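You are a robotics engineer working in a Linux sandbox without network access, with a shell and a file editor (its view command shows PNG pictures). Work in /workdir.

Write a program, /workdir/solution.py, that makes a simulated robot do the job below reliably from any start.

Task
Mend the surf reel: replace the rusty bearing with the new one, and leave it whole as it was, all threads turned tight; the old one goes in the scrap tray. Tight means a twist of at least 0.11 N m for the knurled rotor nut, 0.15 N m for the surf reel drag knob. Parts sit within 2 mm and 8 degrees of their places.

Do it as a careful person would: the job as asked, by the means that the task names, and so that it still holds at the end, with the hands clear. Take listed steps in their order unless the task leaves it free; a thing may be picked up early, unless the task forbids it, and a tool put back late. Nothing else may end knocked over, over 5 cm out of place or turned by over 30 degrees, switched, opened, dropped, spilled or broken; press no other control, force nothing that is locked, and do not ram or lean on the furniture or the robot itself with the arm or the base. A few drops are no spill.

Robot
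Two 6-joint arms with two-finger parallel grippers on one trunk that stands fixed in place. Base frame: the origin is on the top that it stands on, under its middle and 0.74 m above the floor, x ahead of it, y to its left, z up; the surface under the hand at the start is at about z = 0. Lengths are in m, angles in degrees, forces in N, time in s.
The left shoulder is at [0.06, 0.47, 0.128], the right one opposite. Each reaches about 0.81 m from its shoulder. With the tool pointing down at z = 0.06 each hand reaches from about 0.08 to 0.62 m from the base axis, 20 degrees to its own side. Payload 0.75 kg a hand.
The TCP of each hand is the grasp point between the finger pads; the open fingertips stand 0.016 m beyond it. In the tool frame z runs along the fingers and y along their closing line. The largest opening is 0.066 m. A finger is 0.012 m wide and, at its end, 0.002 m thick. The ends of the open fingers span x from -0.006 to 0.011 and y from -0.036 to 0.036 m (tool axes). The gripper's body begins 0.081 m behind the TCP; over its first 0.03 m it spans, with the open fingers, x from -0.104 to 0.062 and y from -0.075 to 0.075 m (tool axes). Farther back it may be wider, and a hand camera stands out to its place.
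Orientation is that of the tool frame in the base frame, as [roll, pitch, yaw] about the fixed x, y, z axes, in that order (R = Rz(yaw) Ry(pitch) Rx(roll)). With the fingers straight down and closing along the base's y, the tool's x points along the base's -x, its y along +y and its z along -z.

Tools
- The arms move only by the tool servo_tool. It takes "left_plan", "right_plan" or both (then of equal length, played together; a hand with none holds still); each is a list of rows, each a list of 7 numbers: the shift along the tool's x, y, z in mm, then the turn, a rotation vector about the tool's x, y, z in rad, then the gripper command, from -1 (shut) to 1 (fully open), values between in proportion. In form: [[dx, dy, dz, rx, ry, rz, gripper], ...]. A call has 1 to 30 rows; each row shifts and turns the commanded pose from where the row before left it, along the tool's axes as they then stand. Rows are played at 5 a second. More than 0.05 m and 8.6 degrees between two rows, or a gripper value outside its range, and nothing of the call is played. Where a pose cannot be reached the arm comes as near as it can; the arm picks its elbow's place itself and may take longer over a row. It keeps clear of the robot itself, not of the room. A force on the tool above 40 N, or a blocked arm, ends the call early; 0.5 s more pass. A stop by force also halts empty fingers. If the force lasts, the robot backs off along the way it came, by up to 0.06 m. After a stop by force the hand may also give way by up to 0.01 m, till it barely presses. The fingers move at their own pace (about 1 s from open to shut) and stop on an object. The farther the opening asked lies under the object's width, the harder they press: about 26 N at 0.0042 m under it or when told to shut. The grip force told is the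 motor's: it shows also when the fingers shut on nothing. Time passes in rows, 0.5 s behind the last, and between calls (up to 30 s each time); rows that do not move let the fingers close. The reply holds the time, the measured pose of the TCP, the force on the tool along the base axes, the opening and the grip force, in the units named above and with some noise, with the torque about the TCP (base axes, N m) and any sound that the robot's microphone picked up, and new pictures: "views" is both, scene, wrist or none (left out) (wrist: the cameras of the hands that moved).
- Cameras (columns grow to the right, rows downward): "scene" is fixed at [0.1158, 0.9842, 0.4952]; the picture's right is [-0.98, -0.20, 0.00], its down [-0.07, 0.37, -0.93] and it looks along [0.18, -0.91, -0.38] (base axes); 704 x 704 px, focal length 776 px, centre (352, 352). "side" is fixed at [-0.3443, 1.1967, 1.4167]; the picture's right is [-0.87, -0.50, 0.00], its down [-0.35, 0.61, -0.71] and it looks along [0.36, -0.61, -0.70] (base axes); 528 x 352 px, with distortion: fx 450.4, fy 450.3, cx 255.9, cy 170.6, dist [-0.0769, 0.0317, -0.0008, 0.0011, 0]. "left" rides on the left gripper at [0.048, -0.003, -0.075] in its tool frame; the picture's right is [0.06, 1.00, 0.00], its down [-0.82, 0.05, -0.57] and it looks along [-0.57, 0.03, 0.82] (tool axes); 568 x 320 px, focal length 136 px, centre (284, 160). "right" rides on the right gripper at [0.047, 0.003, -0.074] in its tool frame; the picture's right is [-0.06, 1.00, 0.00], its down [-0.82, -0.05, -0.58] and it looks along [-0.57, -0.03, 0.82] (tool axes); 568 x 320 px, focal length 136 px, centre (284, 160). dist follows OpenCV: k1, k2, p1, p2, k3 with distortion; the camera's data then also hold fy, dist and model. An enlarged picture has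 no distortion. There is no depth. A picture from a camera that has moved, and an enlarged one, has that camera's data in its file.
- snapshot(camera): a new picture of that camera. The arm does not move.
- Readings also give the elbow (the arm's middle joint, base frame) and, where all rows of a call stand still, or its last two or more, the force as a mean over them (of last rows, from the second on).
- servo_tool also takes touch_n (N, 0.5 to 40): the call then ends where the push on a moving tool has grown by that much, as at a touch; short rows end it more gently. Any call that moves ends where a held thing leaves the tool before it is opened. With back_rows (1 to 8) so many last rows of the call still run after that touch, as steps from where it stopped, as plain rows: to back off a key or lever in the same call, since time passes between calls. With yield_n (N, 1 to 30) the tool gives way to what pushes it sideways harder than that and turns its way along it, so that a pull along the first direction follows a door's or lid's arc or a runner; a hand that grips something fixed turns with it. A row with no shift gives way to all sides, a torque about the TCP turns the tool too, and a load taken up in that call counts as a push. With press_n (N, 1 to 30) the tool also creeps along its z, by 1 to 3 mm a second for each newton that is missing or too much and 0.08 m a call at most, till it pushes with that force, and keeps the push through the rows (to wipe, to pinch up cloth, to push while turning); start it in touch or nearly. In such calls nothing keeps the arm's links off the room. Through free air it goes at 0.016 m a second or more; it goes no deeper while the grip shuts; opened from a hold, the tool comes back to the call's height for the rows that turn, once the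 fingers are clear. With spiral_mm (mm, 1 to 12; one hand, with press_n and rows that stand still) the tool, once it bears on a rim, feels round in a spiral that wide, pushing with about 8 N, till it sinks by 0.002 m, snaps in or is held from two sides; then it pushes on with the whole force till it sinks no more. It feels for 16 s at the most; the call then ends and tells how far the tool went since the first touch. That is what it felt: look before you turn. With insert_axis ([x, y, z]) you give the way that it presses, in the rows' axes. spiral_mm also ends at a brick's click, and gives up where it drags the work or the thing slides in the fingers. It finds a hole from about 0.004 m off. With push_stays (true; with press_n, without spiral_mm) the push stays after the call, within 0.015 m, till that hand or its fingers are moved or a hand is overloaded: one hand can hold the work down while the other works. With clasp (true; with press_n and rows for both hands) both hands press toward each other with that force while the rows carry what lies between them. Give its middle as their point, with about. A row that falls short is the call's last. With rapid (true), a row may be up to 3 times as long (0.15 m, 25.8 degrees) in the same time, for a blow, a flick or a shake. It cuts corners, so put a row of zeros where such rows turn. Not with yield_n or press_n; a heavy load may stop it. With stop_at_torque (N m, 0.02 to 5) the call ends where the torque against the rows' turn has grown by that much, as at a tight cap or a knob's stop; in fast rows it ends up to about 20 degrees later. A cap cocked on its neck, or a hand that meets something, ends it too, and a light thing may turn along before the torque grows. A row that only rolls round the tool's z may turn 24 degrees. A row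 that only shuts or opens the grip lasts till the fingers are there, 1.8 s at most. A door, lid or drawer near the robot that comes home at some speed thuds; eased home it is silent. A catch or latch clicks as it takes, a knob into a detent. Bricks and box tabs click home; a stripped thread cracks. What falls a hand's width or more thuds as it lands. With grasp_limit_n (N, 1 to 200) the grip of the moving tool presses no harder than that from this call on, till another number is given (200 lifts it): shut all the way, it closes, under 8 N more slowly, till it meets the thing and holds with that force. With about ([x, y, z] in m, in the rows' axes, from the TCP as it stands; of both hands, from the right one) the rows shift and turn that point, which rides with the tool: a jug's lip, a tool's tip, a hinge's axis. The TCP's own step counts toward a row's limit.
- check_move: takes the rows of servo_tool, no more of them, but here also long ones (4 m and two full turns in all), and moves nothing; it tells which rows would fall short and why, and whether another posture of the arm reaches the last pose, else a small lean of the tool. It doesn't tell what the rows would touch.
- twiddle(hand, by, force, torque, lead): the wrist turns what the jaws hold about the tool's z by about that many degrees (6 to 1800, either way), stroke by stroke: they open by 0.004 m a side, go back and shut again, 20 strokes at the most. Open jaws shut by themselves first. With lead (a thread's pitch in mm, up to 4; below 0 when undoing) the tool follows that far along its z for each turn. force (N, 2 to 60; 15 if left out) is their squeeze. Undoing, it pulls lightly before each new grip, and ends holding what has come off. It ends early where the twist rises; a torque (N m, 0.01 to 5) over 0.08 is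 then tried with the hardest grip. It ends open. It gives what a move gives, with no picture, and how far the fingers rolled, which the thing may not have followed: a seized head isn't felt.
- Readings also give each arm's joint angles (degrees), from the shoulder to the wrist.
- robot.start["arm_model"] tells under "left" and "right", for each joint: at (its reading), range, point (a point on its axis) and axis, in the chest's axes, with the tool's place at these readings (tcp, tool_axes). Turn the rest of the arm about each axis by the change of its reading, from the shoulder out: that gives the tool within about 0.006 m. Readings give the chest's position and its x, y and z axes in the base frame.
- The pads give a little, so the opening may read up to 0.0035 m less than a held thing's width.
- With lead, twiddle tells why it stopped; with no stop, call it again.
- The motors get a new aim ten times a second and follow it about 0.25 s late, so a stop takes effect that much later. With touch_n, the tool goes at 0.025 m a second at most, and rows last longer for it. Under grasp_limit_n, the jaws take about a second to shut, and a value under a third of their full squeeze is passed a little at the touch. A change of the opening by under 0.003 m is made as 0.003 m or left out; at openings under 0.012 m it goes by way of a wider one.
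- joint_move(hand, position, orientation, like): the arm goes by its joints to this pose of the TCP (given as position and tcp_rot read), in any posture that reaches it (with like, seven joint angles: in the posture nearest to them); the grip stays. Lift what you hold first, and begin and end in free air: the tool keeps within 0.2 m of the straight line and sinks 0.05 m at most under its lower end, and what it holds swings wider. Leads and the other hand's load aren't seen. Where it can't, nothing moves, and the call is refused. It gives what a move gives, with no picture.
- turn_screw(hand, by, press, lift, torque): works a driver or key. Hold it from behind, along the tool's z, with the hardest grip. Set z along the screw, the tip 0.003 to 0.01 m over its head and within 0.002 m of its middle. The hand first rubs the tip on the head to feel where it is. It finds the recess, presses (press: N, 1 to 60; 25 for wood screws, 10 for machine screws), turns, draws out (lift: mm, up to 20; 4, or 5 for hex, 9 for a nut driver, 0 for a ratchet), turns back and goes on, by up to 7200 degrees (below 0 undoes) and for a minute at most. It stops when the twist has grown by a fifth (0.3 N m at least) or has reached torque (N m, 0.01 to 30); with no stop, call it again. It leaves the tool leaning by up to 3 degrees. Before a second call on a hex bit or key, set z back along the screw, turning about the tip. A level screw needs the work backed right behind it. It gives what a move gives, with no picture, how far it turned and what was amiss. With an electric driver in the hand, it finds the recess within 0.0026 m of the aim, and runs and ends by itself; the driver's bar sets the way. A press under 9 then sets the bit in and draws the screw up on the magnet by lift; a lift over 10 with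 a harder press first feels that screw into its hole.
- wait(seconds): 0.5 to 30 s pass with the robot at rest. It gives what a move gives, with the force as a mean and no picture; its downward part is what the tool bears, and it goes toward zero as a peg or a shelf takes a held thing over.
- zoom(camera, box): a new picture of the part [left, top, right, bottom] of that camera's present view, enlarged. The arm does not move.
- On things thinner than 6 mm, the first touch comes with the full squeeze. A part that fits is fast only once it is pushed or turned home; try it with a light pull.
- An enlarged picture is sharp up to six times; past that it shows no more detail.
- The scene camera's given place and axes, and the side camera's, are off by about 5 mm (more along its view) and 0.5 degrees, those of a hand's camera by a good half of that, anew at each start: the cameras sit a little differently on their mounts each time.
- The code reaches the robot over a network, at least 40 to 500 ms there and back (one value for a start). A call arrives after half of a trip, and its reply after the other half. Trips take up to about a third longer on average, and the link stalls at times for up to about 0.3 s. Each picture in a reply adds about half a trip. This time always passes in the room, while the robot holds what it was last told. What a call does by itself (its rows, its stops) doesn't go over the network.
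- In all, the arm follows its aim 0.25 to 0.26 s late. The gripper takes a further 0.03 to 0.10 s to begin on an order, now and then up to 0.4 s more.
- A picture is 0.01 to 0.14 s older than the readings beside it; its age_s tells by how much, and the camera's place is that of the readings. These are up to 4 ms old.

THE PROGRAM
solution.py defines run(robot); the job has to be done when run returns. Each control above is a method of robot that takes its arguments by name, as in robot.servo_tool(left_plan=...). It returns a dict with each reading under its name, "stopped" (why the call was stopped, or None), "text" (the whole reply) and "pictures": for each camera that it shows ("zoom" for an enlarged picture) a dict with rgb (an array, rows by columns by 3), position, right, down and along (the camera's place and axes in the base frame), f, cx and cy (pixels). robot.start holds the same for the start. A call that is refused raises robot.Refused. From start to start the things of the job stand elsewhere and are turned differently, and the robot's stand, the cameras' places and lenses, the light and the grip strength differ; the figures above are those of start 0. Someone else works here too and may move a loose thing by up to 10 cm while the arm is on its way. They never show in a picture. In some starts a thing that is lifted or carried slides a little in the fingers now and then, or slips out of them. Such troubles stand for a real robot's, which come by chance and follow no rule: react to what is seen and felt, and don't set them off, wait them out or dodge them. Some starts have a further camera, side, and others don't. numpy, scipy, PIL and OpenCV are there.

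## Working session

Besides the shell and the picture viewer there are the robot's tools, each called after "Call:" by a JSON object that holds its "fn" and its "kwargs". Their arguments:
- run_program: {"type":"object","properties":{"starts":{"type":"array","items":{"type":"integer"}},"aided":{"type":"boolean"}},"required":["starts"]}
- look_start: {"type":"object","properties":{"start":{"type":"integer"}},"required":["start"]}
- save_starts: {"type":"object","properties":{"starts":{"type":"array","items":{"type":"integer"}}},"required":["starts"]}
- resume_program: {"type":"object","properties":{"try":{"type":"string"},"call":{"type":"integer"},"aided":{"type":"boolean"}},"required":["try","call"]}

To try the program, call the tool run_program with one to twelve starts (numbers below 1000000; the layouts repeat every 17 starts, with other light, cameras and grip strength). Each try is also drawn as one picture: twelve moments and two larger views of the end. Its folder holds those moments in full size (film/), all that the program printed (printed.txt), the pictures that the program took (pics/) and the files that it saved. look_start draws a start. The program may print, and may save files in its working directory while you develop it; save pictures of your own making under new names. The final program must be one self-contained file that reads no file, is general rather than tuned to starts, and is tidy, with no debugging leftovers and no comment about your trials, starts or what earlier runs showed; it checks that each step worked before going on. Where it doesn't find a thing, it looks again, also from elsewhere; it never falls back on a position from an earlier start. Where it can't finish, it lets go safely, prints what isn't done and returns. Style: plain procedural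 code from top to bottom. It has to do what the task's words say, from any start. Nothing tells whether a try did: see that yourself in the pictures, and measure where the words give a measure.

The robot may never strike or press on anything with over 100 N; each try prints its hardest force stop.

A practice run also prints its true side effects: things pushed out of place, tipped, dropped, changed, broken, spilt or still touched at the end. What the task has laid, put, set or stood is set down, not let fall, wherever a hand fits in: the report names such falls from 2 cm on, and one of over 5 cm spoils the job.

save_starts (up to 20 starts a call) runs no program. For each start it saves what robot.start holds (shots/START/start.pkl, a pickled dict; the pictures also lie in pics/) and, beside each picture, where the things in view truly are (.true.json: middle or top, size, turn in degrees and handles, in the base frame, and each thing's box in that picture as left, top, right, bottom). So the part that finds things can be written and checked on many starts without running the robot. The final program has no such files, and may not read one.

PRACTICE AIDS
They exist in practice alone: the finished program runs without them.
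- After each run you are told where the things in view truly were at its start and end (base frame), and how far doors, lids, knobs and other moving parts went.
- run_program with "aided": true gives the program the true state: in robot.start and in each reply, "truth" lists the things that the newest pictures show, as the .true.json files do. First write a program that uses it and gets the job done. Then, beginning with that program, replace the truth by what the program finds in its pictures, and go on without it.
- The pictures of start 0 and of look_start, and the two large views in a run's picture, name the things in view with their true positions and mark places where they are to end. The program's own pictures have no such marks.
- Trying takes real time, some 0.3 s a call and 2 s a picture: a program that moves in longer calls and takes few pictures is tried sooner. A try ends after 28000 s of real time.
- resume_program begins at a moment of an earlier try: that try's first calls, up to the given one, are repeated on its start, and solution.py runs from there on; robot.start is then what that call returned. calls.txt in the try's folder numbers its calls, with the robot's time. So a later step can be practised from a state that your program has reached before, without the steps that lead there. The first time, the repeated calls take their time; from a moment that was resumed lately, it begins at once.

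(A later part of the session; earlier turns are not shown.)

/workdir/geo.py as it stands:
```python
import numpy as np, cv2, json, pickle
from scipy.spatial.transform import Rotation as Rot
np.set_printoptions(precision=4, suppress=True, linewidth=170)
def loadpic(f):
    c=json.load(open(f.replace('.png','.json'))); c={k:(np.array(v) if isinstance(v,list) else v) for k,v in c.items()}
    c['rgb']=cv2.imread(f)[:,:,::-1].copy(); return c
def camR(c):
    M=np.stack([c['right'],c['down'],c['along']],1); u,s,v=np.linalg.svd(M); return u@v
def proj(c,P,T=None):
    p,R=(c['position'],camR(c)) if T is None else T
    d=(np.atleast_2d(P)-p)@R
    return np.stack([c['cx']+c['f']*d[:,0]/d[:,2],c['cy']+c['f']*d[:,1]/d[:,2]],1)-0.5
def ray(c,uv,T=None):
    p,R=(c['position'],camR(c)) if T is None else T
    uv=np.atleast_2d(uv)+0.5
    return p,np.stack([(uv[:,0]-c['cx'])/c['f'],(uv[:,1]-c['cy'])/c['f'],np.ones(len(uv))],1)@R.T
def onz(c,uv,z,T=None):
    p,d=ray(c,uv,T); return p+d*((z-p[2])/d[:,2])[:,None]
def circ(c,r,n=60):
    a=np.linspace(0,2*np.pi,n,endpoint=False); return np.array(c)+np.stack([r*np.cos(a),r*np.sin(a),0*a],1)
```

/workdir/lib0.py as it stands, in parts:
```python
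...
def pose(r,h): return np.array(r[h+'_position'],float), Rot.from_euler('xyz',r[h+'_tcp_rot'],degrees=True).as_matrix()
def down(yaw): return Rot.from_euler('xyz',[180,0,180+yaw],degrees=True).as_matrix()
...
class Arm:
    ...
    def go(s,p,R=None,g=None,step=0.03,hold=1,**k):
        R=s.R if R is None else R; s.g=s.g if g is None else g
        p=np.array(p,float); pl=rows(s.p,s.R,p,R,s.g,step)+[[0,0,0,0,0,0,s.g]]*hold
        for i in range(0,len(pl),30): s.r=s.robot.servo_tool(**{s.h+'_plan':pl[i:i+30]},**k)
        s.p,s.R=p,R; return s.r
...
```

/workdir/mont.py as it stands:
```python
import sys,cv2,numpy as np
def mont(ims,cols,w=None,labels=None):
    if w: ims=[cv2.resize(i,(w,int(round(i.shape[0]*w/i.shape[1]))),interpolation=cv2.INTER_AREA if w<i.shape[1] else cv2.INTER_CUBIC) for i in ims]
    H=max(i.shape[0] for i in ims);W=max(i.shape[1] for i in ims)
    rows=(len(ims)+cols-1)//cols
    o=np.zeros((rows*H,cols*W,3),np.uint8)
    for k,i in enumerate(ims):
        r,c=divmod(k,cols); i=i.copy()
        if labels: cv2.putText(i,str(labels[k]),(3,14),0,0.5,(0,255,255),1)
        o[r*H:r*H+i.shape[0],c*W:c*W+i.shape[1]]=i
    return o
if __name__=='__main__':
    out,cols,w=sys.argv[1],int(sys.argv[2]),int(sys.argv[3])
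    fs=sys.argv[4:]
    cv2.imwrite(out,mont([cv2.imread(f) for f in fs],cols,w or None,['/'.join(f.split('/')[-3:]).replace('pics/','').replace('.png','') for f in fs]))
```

View /workdir/v/a.png

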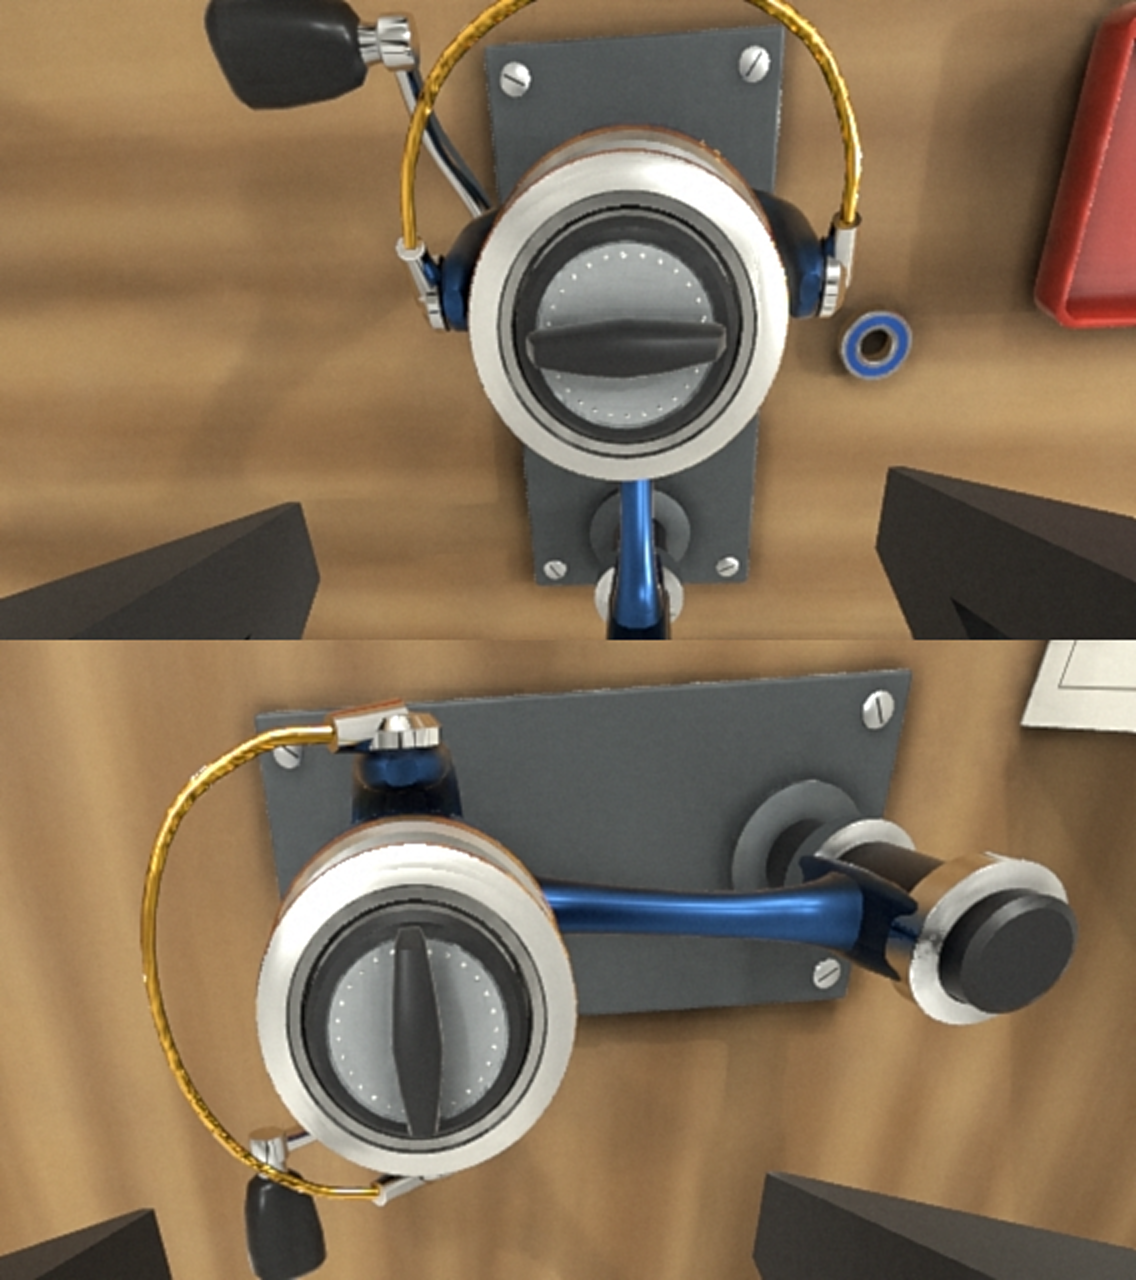

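```bash
cd /workdir; cat > ba1.py <<'E'
from geo import *
from scipy.optimize import least_squares
from scipy.sparse import lil_matrix
from mont import mont
L=pickle.load(open('runs/004_start4/right_log.pkl','rb'))
O=np.array([.29,-.08,0])
names=['x0','x1','w','t','sx0','sx1','sy','sr','sz','lr','lz','ir','iz','kr','kz']
D0=np.array([-45,145,45,8,-36,136,36,4.5,9,29.5,163,22.5,165,16,169.])
def model(D,cp):
    d=dict(zip(names,D/1000)); cp=cp-O; P=[];N=[];K=[]
    u=np.linspace(.03,.97,24)
    for (a,b,n) in [((d['x0'],-d['w']),(d['x0'],d['w']),(-1,0)),((d['x1'],-d['w']),(d['x1'],d['w']),(1,0)),((d['x0'],-d['w']),(d['x1'],-d['w']),(0,-1)),((d['x0'],d['w']),(d['x1'],d['w']),(0,1))]:
        a,b,n=map(np.array,(a,b,n)); z=0 if (cp[:2]-a)@n>0 else d['t']
        P.append(np.c_[a+u[:,None]*(b-a),np.full(len(u),z)]); N.append(np.tile([*n,0],(len(u),1))); K+= [0]*len(u)
    def ring(c,r,n,s,k):
        q=circ([0,0,0],1,n); P.append(np.array(c)+r*q); N.append(s*q); K.extend([k]*n)
    for x in (d['sx0'],d['sx1']):
        for y in (-d['sy'],d['sy']): ring([x,y,d['sz']],d['sr'],12,-1,1)
    ring([0,0,d['lz']],d['lr'],48,-1,2); ring([0,0,d['iz']],d['ir'],48,1,3); ring([0,0,d['kz']],d['kr'],48,-1,4)
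    return np.concatenate(P)+O,np.concatenate(N),np.array(K)
def search(c,T,P,N,K,reach):
    uv=proj(c,P,T); tg=proj(c,P+1e-4*np.cross([0,0,1],N),T)-uv; n=np.stack([-tg[:,1],tg[:,0]],1); n/=np.linalg.norm(n,axis=1)[:,None]
    n*=np.sign(((proj(c,P+1e-4*N,T)-uv)*n).sum(1))[:,None]
    s=np.arange(-reach-1,reach+1.01,.5); g=(uv[:,None]+s[None,:,None]*n[:,None]).astype(np.float32)
    im=cv2.GaussianBlur(c['rgb'].astype(np.float32),(0,0),.7)
    v=cv2.remap(im,g[...,0],g[...,1],cv2.INTER_LINEAR,borderValue=(np.nan,)*3)
    ch=np.where((K==0)[:,None],v[...,0],v[...,2])
    dv=np.nan_to_num(ch[:,2:]-ch[:,:-2],nan=-99); sc=dv*np.exp(-.5*(s[1:-1]/reach)**2)
    i=np.clip(sc.argmax(1),1,dv.shape[1]-2); j=np.arange(len(P)); a,b,e=dv[j,i-1],dv[j,i],dv[j,i+1]
    off=s[1:-1][i]+.5*np.clip(.5*(a-e)/(a-2*b+e-1e-9),-1,1)
    ok=(b>8)&(b>=a)&(b>=e)&(a>-90)&(e>-90)
    q=uv+off[:,None]*n
    ins=cv2.remap(im,*[(q-3*n)[:,k:k+1].astype(np.float32) for k in (0,1)],cv2.INTER_LINEAR)[:,0]
    out=cv2.remap(im,*[(q+3*n)[:,k:k+1].astype(np.float32) for k in (0,1)],cv2.INTER_LINEAR)[:,0]
    ok&=(K!=0)|((abs(ins[:,0]-ins[:,2])<20)&(out[:,0]>1.25*out[:,2]))
    return q,n,ok
def app(T,x): return T[0]+x[:3]/1000,Rot.from_rotvec(x[3:]/300).as_matrix()@T[1]
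def fit(c,T,D,reaches=(14,10,6,4,3)):
    for re in reaches:
        P,N,K=model(D,T[0]); q,n,ok=search(c,T,P,N,K,re)
        f=lambda x:((proj(c,P,app(T,x))-q)*n).sum(1)[ok]
        r=least_squares(f,np.zeros(6),loss='cauchy',f_scale=re/6); T=app(T,r.x)
    return T,(abs(r.fun)<.7).sum(),(q,n,ok)
if __name__=='__main__':
    c=L[2]['pic']
    obj=np.array([[-36,-36,9],[-36,36,9],[136,-36,9],[136,36,9],[0,0,163]])/1000+O
    img=np.array([[515,78],[755,64],[555,569],[728,566],[628,315]])/2-.5
    T=(c['position'],camR(c))
    r=least_squares(lambda x:(proj(c,obj,app(T,x))-img).ravel(),np.zeros(6)); print(r.x,r.fun); T=app(T,r.x)
    dR=T[1]@camR(c).T; dp=T[0]-c['position']
    use=[i for i in range(len(L)) if i not in (22,23)]
    D=D0.copy(); Ts={i:(L[i]['pic']['position']+dp,dR@camR(L[i]['pic'])) for i in use}
    for it in range(3):
        M={}
        for i in use:
            Ts[i],n,M[i]=fit(L[i]['pic'],Ts[i],D,(14,10,6,4,3) if it==0 else (4,3)); print(n,end=' ')
        def F(x):
            d=D+x[:len(D)]; out=[]
            for k,i in enumerate(use):
                q,n,ok=M[i]; P,_,_=model(d,Ts[i][0]); out.append(((proj(L[i]['pic'],P,app(Ts[i],x[len(D)+6*k:][:6]))-q)*n).sum(1)[ok])
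            dd=dict(zip(names,d))
            return np.concatenate(out+[[30*(dd['sx1']-dd['sx0']-172),10*(dd['t']-8)]])
        ns=[M[i][2].sum() for i in use]; S=lil_matrix((sum(ns)+2,len(D)+6*len(use))); S[:,:len(D)]=1; o=0
        for k,n in enumerate(ns): S[o:o+n,len(D)+6*k:len(D)+6*k+6]=1; o+=n
        r=least_squares(F,np.zeros(S.shape[1]),jac_sparsity=S,loss='cauchy',f_scale=.4,max_nfev=40,x_scale='jac')
        D=D+r.x[:len(D)]
        for k,i in enumerate(use): Ts[i]=app(Ts[i],r.x[len(D)+6*k:][:6])
        print('\n',dict(zip(names,D.round(2).tolist())),np.median(abs(r.fun)))
    ims=[]
    for i in use:
        c=L[i]['pic']; T=Ts[i]
        print(i,L[i]['tag'],'dp',((T[0]-c['position'])*1000).round(1),'dR',np.degrees(Rot.from_matrix(T[1]@camR(c).T).as_rotvec()).round(2))
        im=cv2.resize(c['rgb'][:,:,::-1],None,fx=1,fy=1)
        for u in proj(c,model(D,T[0])[0],T): cv2.circle(im,tuple(np.int32(u*16)),10,(0,0,255),-1,cv2.LINE_AA,4)
        ims.append(im)
    cv2.imwrite('v/a.png',mont([ims[k] for k in (2,13,15,19,21,25)],3))
    pickle.dump(Ts,open('ts4.pkl','wb'))
E
time python3 ba1.py
```

```text
[ 11.1908  -2.7918  13.9054 -10.2881   4.3905   2.6841] [ 0.4433 -0.1986 -0.5063 -0.1252  0.2115  0.0318 -0.1432  0.2772  0.0145  0.0559]
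115 116 71 114 74 77 70 66 78 62 73 113 113 81 117 95 83 116 121 52 110 41 19 71 105 76 83 77 82 83 109 
 {'x0': -45.11, 'x1': 144.44, 'w': 44.29, 't': 8.0, 'sx0': -36.08, 'sx1': 136.2, 'sy': 36.3, 'sr': 4.44, 'sz': 8.76, 'lr': 29.34, 'lz': 162.78, 'ir': 23.26, 'iz': 165.64, 'kr': 16.1, 'kz': 168.3} 0.3113724404146657
168 157 79 162 82 89 83 77 82 73 84 167 161 120 139 135 117 155 177 47 159 34 21 86 121 91 93 99 91 107 129 
 {'x0': -45.15, 'x1': 144.32, 'w': 44.09, 't': 7.99, 'sx0': -36.18, 'sx1': 136.33, 'sy': 36.34, 'sr': 4.47, 'sz': 8.45, 'lr': 29.07, 'lz': 163.08, 'ir': 23.61, 'iz': 164.91, 'kr': 16.28, 'kz': 167.51} 0.2501024664967909
190 188 84 199 83 98 81 79 77 70 87 186 172 160 163 150 159 177 206 54 190 36 28 88 162 103 108 107 110 131 153 
 {'x0': -45.16, 'x1': 144.39, 'w': 44.03, 't': 7.89, 'sx0': -36.16, 'sx1': 136.46, 'sy': 36.34, 'sr': 4.47, 'sz': 8.26, 'lr': 29.02, 'lz': 163.13, 'ir': 23.65, 'iz': 164.82, 'kr': 16.32, 'kz': 167.41} 0.22136696283539445
0  dp [2.  0.4 1.6] dR [-2.51 -0.65 -0.75]
1 ((0, 0, 0.26), 0) dp [ 1.7 -0.5  0.9] dR [-2.72 -1.01  0.14]
2 ((0, 0, 0.23), 0) dp [ 9.5 -0.6  5.5] dR [-2.88  0.48  0.67]
3 ((0.02, 0, 0.23), 0) dp [ 1.9 -0.8  0.6] dR [-2.78 -0.94  0.31]
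4 ((0, 0, 0.23), 0) dp [ 9.1 -1.7  5.3] dR [-2.67  0.39  0.62]
5 ((0, 0.02, 0.23), 0) dp [ 7.9 -5.4  5.3] dR [-1.83  0.11  0.37]
6 ((0, 0, 0.23), 0) dp [ 9.5 -0.9  5.6] dR [-2.85  0.45  0.62]
7 ((0, -0.02, 0.23), 0) dp [ 9.8 -1.4  5.8] dR [-2.88  0.47  0.87]
8 ((0, 0, 0.23), 0) dp [ 9.5 -3.3  5.8] dR [-2.37  0.4   0.63]
9 ((-0.02, 0, 0.23), 0) dp [11.1 -1.  12.5] dR [-2.9   1.08  0.78]
10 ((0, 0, 0.23), 0) dp [ 9.9 -0.7  5.7] dR [-2.84  0.5   0.56]
11 ((0, 0, 0.26), 30) dp [ 2.8 -0.9  2.2] dR [-2.68 -1.11  0.06]
12 ((0, 0, 0.26), 60) dp [ 3.7 -0.5  3.4] dR [-2.67 -1.19  0.16]
13 ((0, 0, 0.26), 90) dp [4.7 0.2 3.8] dR [-2.52 -1.16  0.16]
14 ((0, 0, 0.26), 135) dp [5.1 1.8 3.2] dR [-2.43 -1.13  0.15]
15 ((0, 0, 0.26), 180) dp [3.5 2.5 2.1] dR [-2.31 -1.07  0.06]
16 ((0, 0, 0.26), 90) dp [4.6 0.1 3.9] dR [-2.5  -1.15  0.16]
17 ((0, 0, 0.26), 0) dp [ 1.7 -0.5  0.9] dR [-2.7  -1.02  0.08]
18 ((0, 0, 0.26), -45) dp [ 1.1  0.3 -0.3] dR [-2.65 -0.93  0.03]
19 ((0, 0, 0.26), -90) dp [10.4  6.6 16.8] dR [-3.23  1.56  0.15]
20 ((0, 0, 0.26), 0) dp [ 1.9 -0.6  0.7] dR [-2.73 -1.03  0.12]
21 ((0, -0.12, 0.22), 0) dp [ 2.5  9.  10.5] dR [-3.14  1.01 -2.98]
24 ((0, -0.18, 0.24), 0) dp [-1.2  7.8  2.5] dR [-0.93  0.51 -2.66]
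25 ((-0.1, -0.1, 0.24), 0) dp [ 2.  -5.6  1.1] dR [-2.18 -1.67  0.84]
26 ((-0.1, 0, 0.24), 0) dp [ 1.  -1.3  1. ] dR [-2.32 -1.72  0.35]
27 ((-0.08, 0.1, 0.24), 0) dp [-1.3  1.5  0.6] dR [-2.35 -1.59 -0.52]
28 ((0, 0.12, 0.24), -45) dp [-1.2  1.3  0.5] dR [-2.32 -1.51 -0.56]
29 ((0.08, 0.08, 0.26), -45) dp [-1.4  1.3  0.6] dR [-2.31 -1.54 -0.55]
30 ((0.08, 0, 0.28), 0) dp [-1.7  1.1  0.4] dR [-2.35 -1.53 -0.56]
31 ((0.1, -0.1, 0.26), 45) dp [ 2.8 -1.   2.3] dR [-2.5  -1.63  0.54]
32 ((0, 0, 0.3), 0) dp [-1.7  1.1  0.7] dR [-1.96 -1.87 -0.6 ]
real	0m21.794s
user	0m21.701s
sys	0m0.260s
```

```bash
cd /workdir; sed -i "s/D0=np.array(.*/D0=np.array([-45.15,144.4,44,8,-36.15,136.4,36.3,4.5,8.3,29,163.1,23.65,164.8,16.3,167.4])/; s/    dR=T\[1\]@camR(c).T; dp=.*/    dR=Rot.from_rotvec(np.radians([-2.6,-1.2,0.1])).as_matrix(); dp=np.array([.002,0,.001])/" ba1.py; time python3 ba1.py
```

```text
[ 11.1908  -2.7918  13.9054 -10.2881   4.3905   2.6841] [ 0.4433 -0.1986 -0.5063 -0.1252  0.2115  0.0318 -0.1432  0.2772  0.0145  0.0559]
191 186 189 192 183 202 188 179 181 172 187 191 174 165 168 155 166 186 211 169 193 115 61 88 162 103 109 114 103 140 155 
 {'x0': -45.07, 'x1': 144.43, 'w': 43.95, 't': 7.88, 'sx0': -36.06, 'sx1': 136.52, 'sy': 36.32, 'sr': 4.46, 'sz': 8.15, 'lr': 29.02, 'lz': 163.14, 'ir': 23.65, 'iz': 164.73, 'kr': 16.35, 'kz': 167.45} 0.18409771296022137
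186 186 192 202 184 204 193 183 183 174 192 184 174 163 168 159 167 184 209 163 194 114 82 91 160 106 104 115 103 138 159 
 {'x0': -45.03, 'x1': 144.66, 'w': 43.97, 't': 7.56, 'sx0': -36.02, 'sx1': 136.62, 'sy': 36.33, 'sr': 4.46, 'sz': 8.06, 'lr': 29.01, 'lz': 163.15, 'ir': 23.65, 'iz': 164.72, 'kr': 16.35, 'kz': 167.43} 0.17058895968590587
187 188 185 195 182 203 192 180 184 169 191 190 178 171 164 156 169 184 205 167 190 114 93 89 163 104 106 111 104 136 154 
 {'x0': -45.01, 'x1': 144.86, 'w': 44.0, 't': 7.32, 'sx0': -35.98, 'sx1': 136.72, 'sy': 36.34, 'sr': 4.46, 'sz': 7.95, 'lr': 29.01, 'lz': 163.14, 'ir': 23.65, 'iz': 164.71, 'kr': 16.35, 'kz': 167.41} 0.16918138060866045
0  dp [1.8 0.4 1.4] dR [-2.52 -0.7  -0.74]
1 ((0, 0, 0.26), 0) dp [ 1.6 -0.5  0.7] dR [-2.73 -1.06  0.14]
2 ((0, 0, 0.23), 0) dp [ 1.4 -0.9  0.2] dR [-2.74 -1.14  0.45]
3 ((0.02, 0, 0.23), 0) dp [ 1.7 -0.8  0.4] dR [-2.79 -0.99  0.33]
4 ((0, 0, 0.23), 0) dp [ 1.2 -0.9  0.1] dR [-2.75 -1.18  0.43]
5 ((0, 0.02, 0.23), 0) dp [ 1.4 -0.4  0.3] dR [-2.72 -1.19  0.22]
6 ((0, 0, 0.23), 0) dp [ 1.5 -0.9  0.4] dR [-2.75 -1.17  0.41]
7 ((0, -0.02, 0.23), 0) dp [ 1.7 -1.4  0.4] dR [-2.72 -1.11  0.56]
8 ((0, 0, 0.23), 0) dp [ 1.6 -0.8  0.5] dR [-2.72 -1.13  0.39]
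9 ((-0.02, 0, 0.23), 0) dp [ 1.2 -1.1  0.5] dR [-2.67 -1.32  0.45]
10 ((0, 0, 0.23), 0) dp [ 1.5 -0.9  0.4] dR [-2.72 -1.13  0.35]
11 ((0, 0, 0.26), 30) dp [ 2.6 -0.8  2.1] dR [-2.7  -1.17  0.06]
12 ((0, 0, 0.26), 60) dp [ 3.5 -0.5  3.2] dR [-2.69 -1.24  0.15]
13 ((0, 0, 0.26), 90) dp [4.5 0.3 3.7] dR [-2.54 -1.2   0.13]
14 ((0, 0, 0.26), 135) dp [4.9 1.9 3.2] dR [-2.45 -1.19  0.16]
15 ((0, 0, 0.26), 180) dp [3.4 2.8 2.2] dR [-2.4  -1.13  0.14]
16 ((0, 0, 0.26), 90) dp [4.4 0.2 3.8] dR [-2.54 -1.21  0.16]
17 ((0, 0, 0.26), 0) dp [ 1.5 -0.4  0.7] dR [-2.72 -1.07  0.08]
18 ((0, 0, 0.26), -45) dp [ 0.9  0.3 -0.4] dR [-2.65 -0.98  0.05]
19 ((0, 0, 0.26), -90) dp [ 1.2  2.1 -0.7] dR [-2.55 -0.88  0.03]
20 ((0, 0, 0.26), 0) dp [ 1.7 -0.6  0.6] dR [-2.73 -1.08  0.11]
21 ((0, -0.12, 0.22), 0) dp [ 2.8 -4.5  0.1] dR [-2.79 -0.74  1.08]
24 ((0, -0.18, 0.24), 0) dp [ 4.2 -5.4  0.2] dR [-2.96 -0.5   1.22]
25 ((-0.1, -0.1, 0.24), 0) dp [ 2.1 -5.1  0.9] dR [-2.29 -1.68  0.82]
26 ((-0.1, 0, 0.24), 0) dp [ 1.2 -1.5  0.8] dR [-2.33 -1.72  0.41]
27 ((-0.08, 0.1, 0.24), 0) dp [-1.1  1.2  0.4] dR [-2.3  -1.59 -0.52]
28 ((0, 0.12, 0.24), -45) dp [-1.   1.1  0.3] dR [-2.26 -1.52 -0.61]
29 ((0.08, 0.08, 0.26), -45) dp [-1.1  0.9  0.4] dR [-2.23 -1.53 -0.57]
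30 ((0.08, 0, 0.28), 0) dp [-1.5  0.9  0.1] dR [-2.31 -1.54 -0.56]
31 ((0.1, -0.1, 0.26), 45) dp [ 2.7 -0.8  2.1] dR [-2.55 -1.67  0.49]
32 ((0, 0, 0.3), 0) dp [-1.3  0.6  0.7] dR [-1.87 -1.84 -0.59]
real	0m22.424s
user	0m22.354s
sys	0m0.256s
```

View /workdir/v/a.png

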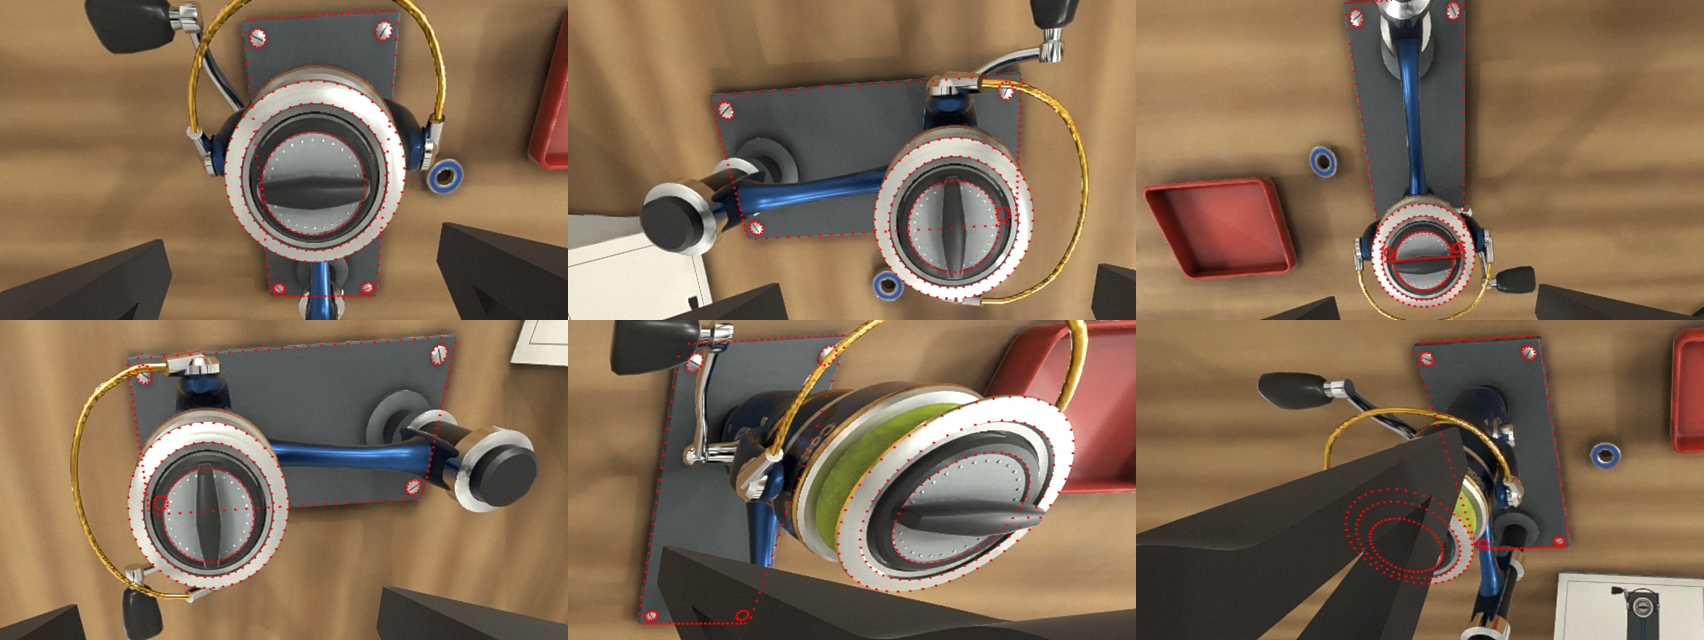

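```bash
cd /workdir; cat > kin1.py <<'E'
from geo import *
from scipy.optimize import least_squares
L=pickle.load(open('runs/004_start4/right_log.pkl','rb')); Ts=pickle.load(open('ts4.pkl','rb'))
S=pickle.load(open('shots/4/start.pkl','rb')); AM=S['arm_model']['right']
J=[0,1,3,4,5,6]
def axes(q):
    pts=np.array(AM['point'])[J]+S['chest position']; ax=np.array(AM['axis'])[J]; dq=np.radians(np.array(q)-AM['at'])[J]
    for j in range(6):
        R=Rot.from_rotvec(ax[j]*dq[j]).as_matrix(); pts[j+1:]=(pts[j+1:]-pts[j])@R.T+pts[j]; ax[j+1:]=ax[j+1:]@R.T
    return pts,ax
use=[i for i in Ts if i not in (24,)]
def res(x,mode):
    out=[]
    for i in use:
        c=L[i]['pic']; r=L[i]['r']; pts,ax=axes(r['right_joint angles'])
        p,R=c['position']+camR(c)@x[6:9]/1000,camR(c)@Rot.from_rotvec(np.radians(x[9:12])).as_matrix()
        w=pts[4]
        d=np.radians(x[:6]).copy()
        if mode>0:
            d[1]+=np.radians(x[12])*(np.cross(w-pts[1],[0,0,-1])@ax[1]-.45); d[2]+=np.radians(x[13])*(np.cross(w-pts[2],[0,0,-1])@ax[2]-.28)
        for j in range(5,-1,-1):
            Q=Rot.from_rotvec(ax[j]*d[j]).as_matrix(); p=Q@(p-pts[j])+pts[j]; R=Q@R
        if mode>1: p=p+x[14:17]/1000
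        out.append(np.r_[(Ts[i][0]-p)*1000,np.degrees(Rot.from_matrix(Ts[i][1]@R.T).as_rotvec())*4])
    return np.r_[np.ravel(out),x*.01]
for mode in (0,1,2):
    r=least_squares(res,np.zeros(17),args=(mode,),loss='soft_l1'); print(mode,r.x.round(2)); f=r.fun[:-17].reshape(-1,6); print(f.std(0).round(2))
    if mode==1: print(f.round(1))
E
python3 kin1.py
```

```text
0 [  0.4    0.82   0.57  -2.34   0.2  -17.22  12.55   6.9   -8.52   0.04  -9.9   13.83   0.     0.     0.     0.     0.  ]
[0.75 0.77 0.64 0.29 0.29 0.53]
1 [  0.4    0.88   0.39  -2.34   0.31 -13.33   9.34   6.06  -8.69   0.03  -7.66  10.64  -0.63   3.61   0.     0.     0.  ]
[0.7  0.84 0.45 0.36 0.33 0.53]
[[-0.  -1.3 -0.1 -0.3  0.9 -0.7]
 [ 0.1 -0.2  0.1 -0.1  0.3  0.1]
 [ 0.2  0.3 -0.2 -0.1  0.   0.3]
 [ 0.6  0.5  0.1 -0.1  0.3  0.2]
 [-0.   0.3 -0.3 -0.1 -0.   0.2]
 [ 0.3  0.6  0.  -0.1  0.1 -0.2]
 [ 0.3  0.3 -0.1 -0.1 -0.1  0.1]
 [ 0.4  0.1 -0.3  0.2 -0.2  0.4]
 [ 0.4  0.5  0.1  0.1  0.1  0.2]
 [-0.1  0.1  0.   0.1 -0.3  0.2]
 [ 0.3  0.3 -0.   0.   0.1  0.1]
 [ 0.2 -0.3  0.3 -0.1  0.1  0. ]
 [ 0.1 -0.1  0.3 -0.3 -0.   0.3]
 [ 0.3 -0.1  0.   0.1  0.3  0.2]
 [ 0.5  0.1 -0.6  0.1  0.3  0.3]
 [-0.1 -0.2 -0.4  0.   0.1  0.2]
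 [ 0.2 -0.3  0.1  0.1  0.3  0.3]
 [ 0.1 -0.   0.2 -0.1  0.2  0. ]
 [ 0.5 -0.4  0.2 -0.1  0.1 -0.1]
 [ 0.4 -0.3 -0.1 -0.1  0.5 -0.2]
 [ 0.3 -0.2  0.  -0.2  0.2  0.1]
 [ 1.2 -1.9 -1.8  0.7 -0.3  1.4]
 [ 0.  -3.5 -0.8  1.6 -1.1  1. ]
 [-0.1 -0.5  0.4  0.5 -0.2 -0. ]
 [-1.5  0.7  0.4 -0.3  0.1 -0.9]
 [-1.3  0.6  0.4 -0.2  0.2 -1.1]
 [-1.4  0.4  0.4 -0.   0.1 -0.9]
 [-1.8  0.1  0.1 -0.4  0.  -0.8]
 [-0.2  0.8 -0.1  0.  -0.5 -0.3]
 [-1.4 -0.6  0.8  0.3 -0.  -0.9]]
2 [  1.     0.45   1.23  -2.3   -0.07   6.55  -6.78  23.39 -34.24   0.     3.42  -5.1    0.5    3.44   5.89  -2.48 -29.92]
[0.42 0.74 0.41 0.23 0.29 0.55]
```

```bash
cd /workdir; cat >> kin1.py <<'E'
def res2(x):
    f=res(x,1); return np.r_[f[:-17],x[6:9]/3*.3,x[9:12]/.3*.3]
r=least_squares(res2,np.zeros(17),loss='soft_l1'); print(r.x.round(2)); x=r.x
for i in use:
    c=L[i]['pic']; rr=L[i]['r']; pts,ax=axes(rr['right_joint angles'])
    p0,R0=c['position']+camR(c)@x[6:9]/1000,camR(c)@Rot.from_rotvec(np.radians(x[9:12])).as_matrix()
    def g(d):
        p,R=p0,R0
        for j in range(5,-1,-1):
            Q=Rot.from_rotvec(ax[j]*np.radians(d[j])).as_matrix(); p=Q@(p-pts[j])+pts[j]; R=Q@R
        return np.r_[(Ts[i][0]-p)*1000,np.degrees(Rot.from_matrix(Ts[i][1]@R.T).as_rotvec())*4]
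    print(i,np.array(rr['right_joint angles'])[J],least_squares(g,np.zeros(6)).x.round(2))
E
python3 kin1.py | tail -32
```

```text
[0.42 0.74 0.41 0.23 0.29 0.55]
[ 0.38  0.92  0.32 -2.33  0.35 -0.28 -1.66  5.3  -9.14  0.01 -0.14 -0.05 -0.68  3.76  0.    0.    0.  ]
0 [ 59.5  28.2  30.7  -0.1 121.2  59.2] [ 0.24  0.49  1.04 -2.12  0.16 -0.14]
1 [ 59.5  21.7  55.3  -0.1 104.2  59.2] [ 0.35  0.95  0.3  -2.3   0.44 -0.33]
2 [59.5 20.8 62.6 -0.1 97.9 59.2] [ 0.39  1.01  0.27 -2.33  0.37 -0.36]
3 [57.4 21.4 59.7 -0.1 98.8 57.5] [ 0.35  1.11  0.06 -2.3   0.51 -0.37]
4 [59.7 20.5 63.1 -0.1 97.6 59.4] [ 0.41  1.    0.31 -2.36  0.35 -0.31]
5 [60.8 23.  57.6 -0.1 99.4 60.5] [ 0.39  1.1   0.06 -2.34  0.5  -0.24]
6 [59.5 20.2 63.6 -0.1 97.4 59.6] [ 0.38  1.02  0.23 -2.36  0.4  -0.31]
7 [58.1 16.2 69.5 -0.1 95.5 58.2] [ 0.34  0.96  0.37 -2.33  0.26 -0.41]
8 [59.4 18.6 64.3 -0.1 97.  59.1] [ 0.37  1.07  0.13 -2.31  0.44 -0.34]
9 [61.7 18.1 66.4 -0.1 96.6 61.4] [ 0.42  0.92  0.37 -2.38  0.31 -0.29]
10 [59.5 19.1 63.4 -0.1 97.5 59.6] [ 0.38  1.02  0.23 -2.32  0.39 -0.31]
11 [ 59.5  20.8  54.9  -0.2 104.4  29.8] [ 0.35  0.91  0.32 -2.33  0.42 -0.32]
12 [ 59.5  20.9  55.3   0.  104.1  -0.4] [ 0.38  0.94  0.27 -2.36  0.46 -0.36]
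13 [ 59.5  20.9  55.3  -0.1 104.1 -30.3] [ 0.32  0.94  0.31 -2.25  0.38 -0.37]
14 [ 59.5  20.9  55.4  -0.1 103.8 -75.2] [ 0.32  0.95  0.4  -2.28  0.28 -0.39]
15 [  59.5   20.9   55.4   -0.2  103.9 -120.3] [ 0.37  0.81  0.6  -2.31  0.21 -0.33]
16 [ 59.6  20.9  55.3  -0.2 104.  -30.7] [ 0.33  0.92  0.34 -2.26  0.38 -0.39]
17 [ 59.5  20.9  55.3  -0.2 103.9  59.2] [ 0.36  0.95  0.28 -2.31  0.44 -0.3 ]
18 [ 59.5  20.9  55.6  -0.3 103.8 104.4] [ 0.3   0.88  0.37 -2.3   0.4  -0.32]
19 [ 59.6  20.9  55.4  -0.1 103.8 149.2] [ 0.3   0.94  0.34 -2.24  0.42 -0.29]
20 [ 59.5  20.9  55.5   0.  103.9  59.7] [ 0.34  0.93  0.34 -2.32  0.41 -0.35]
21 [49.6 -0.2 92.5  0.1 88.5 49.7] [ 0.08  0.83  0.9  -2.32 -0.22 -0.92]
25 [65.9 -8.5 97.2 -0.1 91.1 65.9] [ 0.17  0.24  1.32 -2.43 -0.31 -0.71]
26 [71.6 10.2 74.3 -0.2 95.3 71.5] [ 0.38  0.75  0.57 -2.34  0.21 -0.27]
27 [ 73.1  39.5  27.   -0.3 113.3  72.9] [ 0.57  1.15 -0.3  -2.35  0.76  0.11]
28 [ 73.   40.7  24.8  -0.3 114.2  74.5] [ 0.53  1.02 -0.06 -2.29  0.63  0.14]
29 [ 73.   40.7  24.8  -0.3 114.2  74.5] [ 0.53  0.9   0.16 -2.29  0.5   0.12]
30 [ 73.   41.4  23.6  -0.4 115.2  74.4] [ 0.58  0.74  0.51 -2.33  0.38  0.12]
31 [66.7 14.  74.4 -0.3 92.8 23.3] [ 0.45  1.04  0.24 -2.42  0.34 -0.12]
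32 [ 81.9  36.7  28.   -0.5 115.5  83. ] [ 0.53  0.46  0.91 -2.29  0.1   0.11]
```

```bash
cd /workdir; cat > kin2.py <<'E'
from geo import *
L=pickle.load(open('runs/004_start4/right_log.pkl','rb'))
S=pickle.load(open('shots/4/start.pkl','rb')); AM=S['arm_model']['right']
J=[0,1,3,4,5,6]
def axes(q):
    pts=np.array(AM['point']+[AM['tcp']])[J+[7]]+S['chest position']; ax=np.array(AM['axis'])[J]; dq=np.radians(np.array(q)-AM['at'])[J]
    for j in range(6):
        R=Rot.from_rotvec(ax[j]*dq[j]).as_matrix(); pts[j+1:]=(pts[j+1:]-pts[j])@R.T+pts[j]; ax[j+1:]=ax[j+1:]@R.T
    return pts,ax
q0=None
for l in L[:28]:
    r=l['r']; q=r['right_joint angles']; pts,ax=axes(q); p=np.array(r['right_position']); R=Rot.from_euler('xyz',r['right_tcp_rot'],degrees=True).as_matrix()
    Jm=np.r_[np.cross(ax,p-pts[:6]).T,ax.T]
    lag=np.degrees(np.linalg.solve(Jm,np.r_[l['cmd'][0]-p,Rot.from_matrix(l['cmd'][1]@R.T).as_rotvec()]))
    q=np.array(q)[J]
    print('dq',(q-q0).round(1) if q0 is not None else None,'lag',lag.round(2),((pts[6]-p)*1000).round(1)); q0=q
E
python3 kin2.py
```

```text
dq None lag [-0.03  0.98 -1.77  0.16  0.75  0.26] [ 0.   0.1 -0.2]
dq [  0.   -6.5  24.6   0.  -17.    0. ] lag [-0.02 -1.07  0.15  0.14 -0.28  0.21] [-0.  -0.1  0.4]
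dq [ 0.  -0.9  7.3  0.  -6.3  0. ] lag [ 0.02 -1.42  0.72  0.14 -0.5   0.24] [-0.1  0.4 -0.1]
dq [-2.1  0.6 -2.9  0.   0.9 -1.7] lag [-0.07  0.37 -0.23  0.09 -0.09 -0.16] [ 0.3 -0.2  0.6]
dq [ 2.3 -0.9  3.4  0.  -1.2  1.9] lag [-0.2  -1.14  0.2   0.13 -0.26  0.02] [0.1 0.5 0.1]
dq [ 1.1  2.5 -5.5  0.   1.8  1.1] lag [-0.06  0.49 -0.75  0.14  0.23  0.16] [-0.2  0.1  0.2]
dq [-1.3 -2.8  6.   0.  -2.  -0.9] lag [-0.04 -1.   -0.16  0.12 -0.05 -0.12] [ 0.1 -0.3  0.6]
dq [-1.4 -4.   5.9  0.  -1.9 -1.4] lag [ 0.02 -0.74 -0.32  0.19  0.   -0.06] [ 0.  -0.1 -0.2]
dq [ 1.3  2.4 -5.2  0.   1.5  0.9] lag [ 0.13  0.63 -0.88  0.09  0.3   0.34] [-0.2  0.1  0.5]
dq [ 2.3 -0.5  2.1  0.  -0.4  2.3] lag [ 0.04 -1.05  0.3   0.13 -0.32  0.26] [-0.1  0.2  0.5]
dq [-2.2  1.  -3.   0.   0.9 -1.8] lag [-0.01  0.1   0.09  0.14 -0.22 -0.09] [-0.2 -0.1  0.4]
dq [  0.    1.7  -8.5  -0.1   6.9 -29.8] lag [-0.04 -0.2   0.51  0.27 -0.46 -0.37] [-0.  -0.2  0.8]
dq [  0.    0.1   0.4   0.2  -0.3 -30.2] lag [-0.02 -0.14  0.06  0.   -0.12 -0.12] [ 0.2  0.1 -0.2]
dq [  0.    0.    0.   -0.1   0.  -29.9] lag [-0.06 -0.11  0.02  0.1  -0.08 -0.34] [ 0.5 -0.  -0.2]
dq [  0.    0.    0.1   0.   -0.3 -44.9] lag [-0.08 -0.24  0.12  0.07 -0.   -0.46] [ 0.6 -0.1 -0.2]
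dq [  0.    0.    0.   -0.1   0.1 -45.1] lag [-0.09 -0.23  0.1   0.19  0.01 -0.25] [ 0.5 -0.4 -0.2]
dq [ 0.1  0.  -0.1  0.   0.1 89.6] lag [-0.08 -0.22  0.13  0.11 -0.08  0.14] [ 0.1 -0.   0.1]
dq [-0.1  0.   0.   0.  -0.1 89.9] lag [-0.1  -0.3   0.27  0.19 -0.09  0.15] [ 0.6 -0.5  0. ]
dq [ 0.   0.   0.3 -0.1 -0.1 45.2] lag [-0.11 -0.27 -0.12  0.35  0.09  0.07] [ 0.5 -0.4  0.2]
dq [ 0.1  0.  -0.2  0.2  0.  44.8] lag [-0.14 -0.16 -0.05  0.19  0.09  0.11] [ 0.1  0.4 -0. ]
dq [ -0.1   0.    0.1   0.1   0.1 -89.5] lag [-0.09 -0.28  0.02  0.07 -0.05 -0.28] [ 0.4 -0.3  0.1]
dq [ -9.9 -21.1  37.    0.1 -15.4 -10. ] lag [-0.01 -0.71  0.12 -0.07 -0.25 -0.2 ] [0.1 0.1 0.4]
dq [ -3.2  -2.1  16.    0.  -14.2 -48.1] lag [-0.19 -0.73  0.19 -0.12  0.04 -0.46] [ 0.3 -0.1  0.2]
dq [ -4.1  -0.8  10.6   0.1 -10.  -49.3] lag [ 0.15 -0.3   0.18 -0.3  -0.17  0.08] [ 0.3 -0.   0.6]
dq [ -0.1  -5.7 -20.5   0.1  26.7  89.6] lag [ 0.1  -0.24 -0.67 -0.24  0.19  0.4 ] [ 0.3 -0.4 -0.1]
dq [23.7  0.3 -1.4 -0.4  0.1 24. ] lag [ 0.01  0.65 -0.55  0.1   0.16  0.01] [-0.1 -0.1  0.1]
dq [  5.7  18.7 -22.9  -0.1   4.2   5.6] lag [-0.09  0.12  0.16  0.22  0.    0.03] [ 0.4 -0.5  0.2]
dq [  1.5  29.3 -47.3  -0.1  18.    1.4] lag [-0.15 -0.22  0.73  0.31 -0.42 -0.02] [0.4 0.  0.1]
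```

```bash
cd /workdir; cat >> lib0.py <<'E'
JI=[0,1,3,4,5,6]
def chain(robot,h,q):
    AM=robot.start['arm_model'][h]
    pts=np.array(AM['point']+[AM['tcp']])[JI+[7]]+robot.start['chest position']; ax=np.array(AM['axis'])[JI]; dq=np.radians(np.array(q)-np.array(AM['at'])[JI]); A=np.array(AM['tool_axes']).T
    ax/=np.linalg.norm(ax,axis=1)[:,None]
    for j in range(6):
        R=Rot.from_rotvec(ax[j]*dq[j]).as_matrix(); pts[j+1:]=(pts[j+1:]-pts[j])@R.T+pts[j]; ax[j+1:]=ax[j+1:]@R.T; A=R@A
    return pts[6],Rot.from_matrix(A).as_matrix(),np.r_[np.cross(ax,pts[6]-pts[:6]).T,ax.T]
def ik(robot,h,p,R,q):
    q=np.array(q,float)
    for i in range(8):
        a,A,J=chain(robot,h,q); q+=np.degrees(np.linalg.solve(J,np.r_[p-a,Rot.from_matrix(R@A.T).as_rotvec()]))
    return q
E
cat lib0.py > solution.py; cat >> solution.py <<'E'
def run(robot):
    a=Arm(robot,'right'); h='right'
    p=np.array([.33,-.1,.24]); 
    a.r=robot.joint_move(hand=h,position=p.tolist(),orientation=[180,0,180],like=a.r['right_joint angles']); a.p,a.R=p,down(0); print(a.r['text'])
    q0=ik(robot,h,p,down(0),np.array(a.r['right_joint angles'])[JI]); print(q0)
    def rep(tag,qc):
        r=a.r; q=ik(robot,h,*pose(r,h),q0); J=chain(robot,h,q)[2]
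        tau=J.T@np.r_[r.get('right_mean force',r['right_wrist_force']),r['right_ft_torque']]
        return q-q0,tau
    for j,s in enumerate([.1,.3,.2,.15,.15,.15]):
        out=[]
        for k in [1,2,3,4,5,6,7,6,5,4,3,2,1,0,-1,-2,-3,-4,-5,-6,-7,-5,-3,-1,0]:
            qc=q0.copy(); qc[j]+=k*s; pp,RR,_=chain(robot,h,qc); a.go(pp,RR,hold=1)
            dq,tau=rep('',qc); out.append('%.2f:%.2f'%(k*s,dq[j]))
        print('joint',j,' '.join(out),dq)
    for amp in (2,):
      for j,s in enumerate([1,1,1,1,1,1]):
        out=[]
        for k in [2,4,2,0,-2,0]:
            qc=q0.copy(); qc[j]+=k*s; pp,RR,_=chain(robot,h,qc); a.go(pp,RR,hold=1)
            dq,tau=rep('',qc); a.r=robot.wait(seconds=1.5); dq2,tau=rep('',qc); out.append('%.2f:%.2f/%.2f(%.2f)'%(k*s,dq[j],dq2[j],tau[j]))
        print('joint',j,' '.join(out),dq)
E
```

```text
(no output)
```

Call:
{"fn": "run_program", "kwargs": {"starts": [6]}}

```text
start 6: the program ran to its end; ended at 321 s after 223 calls; force stops 0; side effects: none; picture: runs/005_start6/film.png
truly, at the start (base frame, m): new bearing middle [0.116, -0.021, 0.005], turned 87.0 degrees; reel rotor middle [0.275, -0.08, 0.114], turned -90.0 degrees; surf reel spool middle [0.29, -0.08, 0.141], turned -90.0 degrees; surf reel drag knob middle [0.29, -0.08, 0.169], turned -90.0 degrees; scrap top [0.29, 0.11, 0.004], turned -90.0 degrees; yellow ferrule cap middle [0.345, 0.66, 0.009], turned 90.0 degrees; winding check middle [0.245, 0.66, 0.005], turned -90.0 degrees; tapered fore grip middle [0.375, 0.73, 0.017], turned -90.0 degrees; red lock nut middle [0.245, 0.73, 0.007], turned 90.0 degrees; scrap tray middle [0.29, 0.11, 0.012], turned -90.0 degrees
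truly, at the end (base frame, m): new bearing middle [0.116, -0.021, 0.005], turned 87.0 degrees; reel rotor middle [0.275, -0.08, 0.114], turned -90.0 degrees; surf reel spool middle [0.29, -0.08, 0.141], turned -90.0 degrees; surf reel drag knob middle [0.29, -0.08, 0.169], turned -90.0 degrees; scrap top [0.29, 0.11, 0.004], turned -90.0 degrees; scrap tray middle [0.29, 0.11, 0.012], turned -90.0 degrees; leaflet middle [0.547, 0.097, 0.133], turned -86.0 degrees; yellow ferrule cap middle [0.345, 0.66, 0.009], turned 90.0 degrees; winding check middle [0.245, 0.66, 0.005], turned -90.0 degrees; tapered fore grip middle [0.375, 0.73, 0.017], turned -90.0 degrees; red lock nut middle [0.245, 0.73, 0.007], turned 90.0 degrees
 0.619   0.0306 -0.1067  0.1545]
joint 2 0.20:0.68 0.40:0.99 0.60:1.04 0.80:1.21 1.00:1.23 1.20:1.61 1.40:1.64 1.20:1.59 1.00:1.56 0.80:1.15 0.60:1.11 0.40:0.98 0.20:0.68 0.00:0.44 -0.20:0.38 -0.40:0.44 -0.60:0.34 -0.80:0.31 -1.00:-0.27 -1.20:-0.46 -1.40:-0.55 -1.00:-0.57 -0.60:-0.41 -0.20:-0.12 0.00:0.16 [-0.0526  0.811   0.1583  0.0141  0.0306  0.0456]
joint 3 0.15:-0.05 0.30:0.18 0.45:0.18 0.60:0.40 0.75:0.40 0.90:0.68 1.05:0.91 0.90:0.91 0.75:0.91 0.60:0.91 0.45:0.91 0.30:0.32 0.15:0.32 0.00:0.32 -0.15:0.31 -0.30:-0.29 -0.45:-0.42 -0.60:-0.42 -0.75:-0.39 -0.90:-0.93 -1.05:-0.89 -0.75:-0.92 -0.45:-0.69 -0.15:-0.39 0.00:-0.39 [-0.0662  0.7813  0.5948 -0.3895 -0.171  -0.0338]
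joint 4 0.15:-0.03 0.30:-0.03 0.45:-0.03 0.60:0.74 0.75:0.71 0.90:0.71 1.05:0.71 0.90:0.80 0.75:0.79 0.60:0.37 0.45:0.30 0.30:0.32 0.15:0.26 0.00:0.29 -0.15:-0.39 -0.30:-0.39 -0.45:-0.35 -0.60:-0.33 -0.75:-0.29 -0.90:-0.27 -1.05:-0.81 -0.75:-0.89 -0.45:-0.94 -0.15:-0.67 0.00:-0.59 [-0.0019  0.8219  0.5645 -0.0909 -0.5852 -0.0192]
joint 5 0.15:-0.02 0.30:-0.01 0.45:0.38 0.60:0.39 0.75:0.70 0.90:0.69 1.05:0.67 0.90:0.67 0.75:0.67 0.60:0.65 0.45:0.69 0.30:0.68 0.15:0.37 0.00:-0.11 -0.15:-0.11 -0.30:-0.11 -0.45:-0.41 -0.60:-0.41 -0.75:-0.41 -0.90:-0.41 -1.05:-0.72 -0.75:-0.72 -0.45:-0.69 -0.15:-0.39 0.00:-0.40 [-0.0005  0.8589  0.182   0.0271  0.0992 -0.4013]
joint 0 2.00:1.99/1.98(-0.07) 4.00:3.84/3.84(0.02) 2.00:2.09/2.09(-0.06) 0.00:0.18/0.17(0.01) -2.00:-2.13/-2.10(0.00) 0.00:0.11/0.10(-0.08) [ 0.1061  0.8127  0.2951 -0.0843  0.1934 -0.0146]
joint 1 2.00:2.14/2.27(-0.31) 4.00:4.36/4.37(-0.11) 2.00:3.91/3.96(0.47) 0.00:1.85/1.80(0.18) -2.00:0.13/-0.06(0.04) 0.00:0.13/0.13(-0.42) [ 0.0806  0.1307  0.4767 -0.1576 -0.2254 -0.0465]
joint 2 2.00:1.81/1.83(-0.29) 4.00:3.91/3.91(-0.34) 2.00:2.81/2.68(0.75) 0.00:1.09/0.99(0.79) -2.00:-0.95/-1.14(0.67) 0.00:0.10/0.15(-0.48) [ 0.0332  0.6461  0.1024  0.028  -0.1088 -0.0639]
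joint 3 2.00:1.79/1.80(-0.00) 4.00:3.54/3.56(-0.11) 2.00:2.00/2.00(0.02) 0.00:0.24/0.24(0.04) -2.00:-2.01/-2.01(-0.02) 0.00:-0.16/-0.14(-0.08) [ 0.0899  0.7509  0.8159 -0.1643 -0.3244  0.0577]
joint 4 2.00:1.39/1.39(-0.11) 4.00:3.52/3.63(-0.14) 2.00:2.08/2.08(-0.19) 0.00:-0.04/-0.07(-0.17) -2.00:-1.65/-1.61(0.26) 0.00:-0.39/-0.41(-0.14) [ 0.0823  0.6793  0.6531 -0.0674 -0.3914  0.0677]
joint 5 2.00:1.96/1.96(-0.00) 4.00:4.07/4.06(-0.02) 2.00:2.11/2.10(0.02) 0.00:0.18/0.17(-0.00) -2.00:-1.74/-1.72(0.01) 0.00:-0.31/-0.32(0.00) [ 0.1035  0.6983  0.5497 -0.0311 -0.0275 -0.3078]
```

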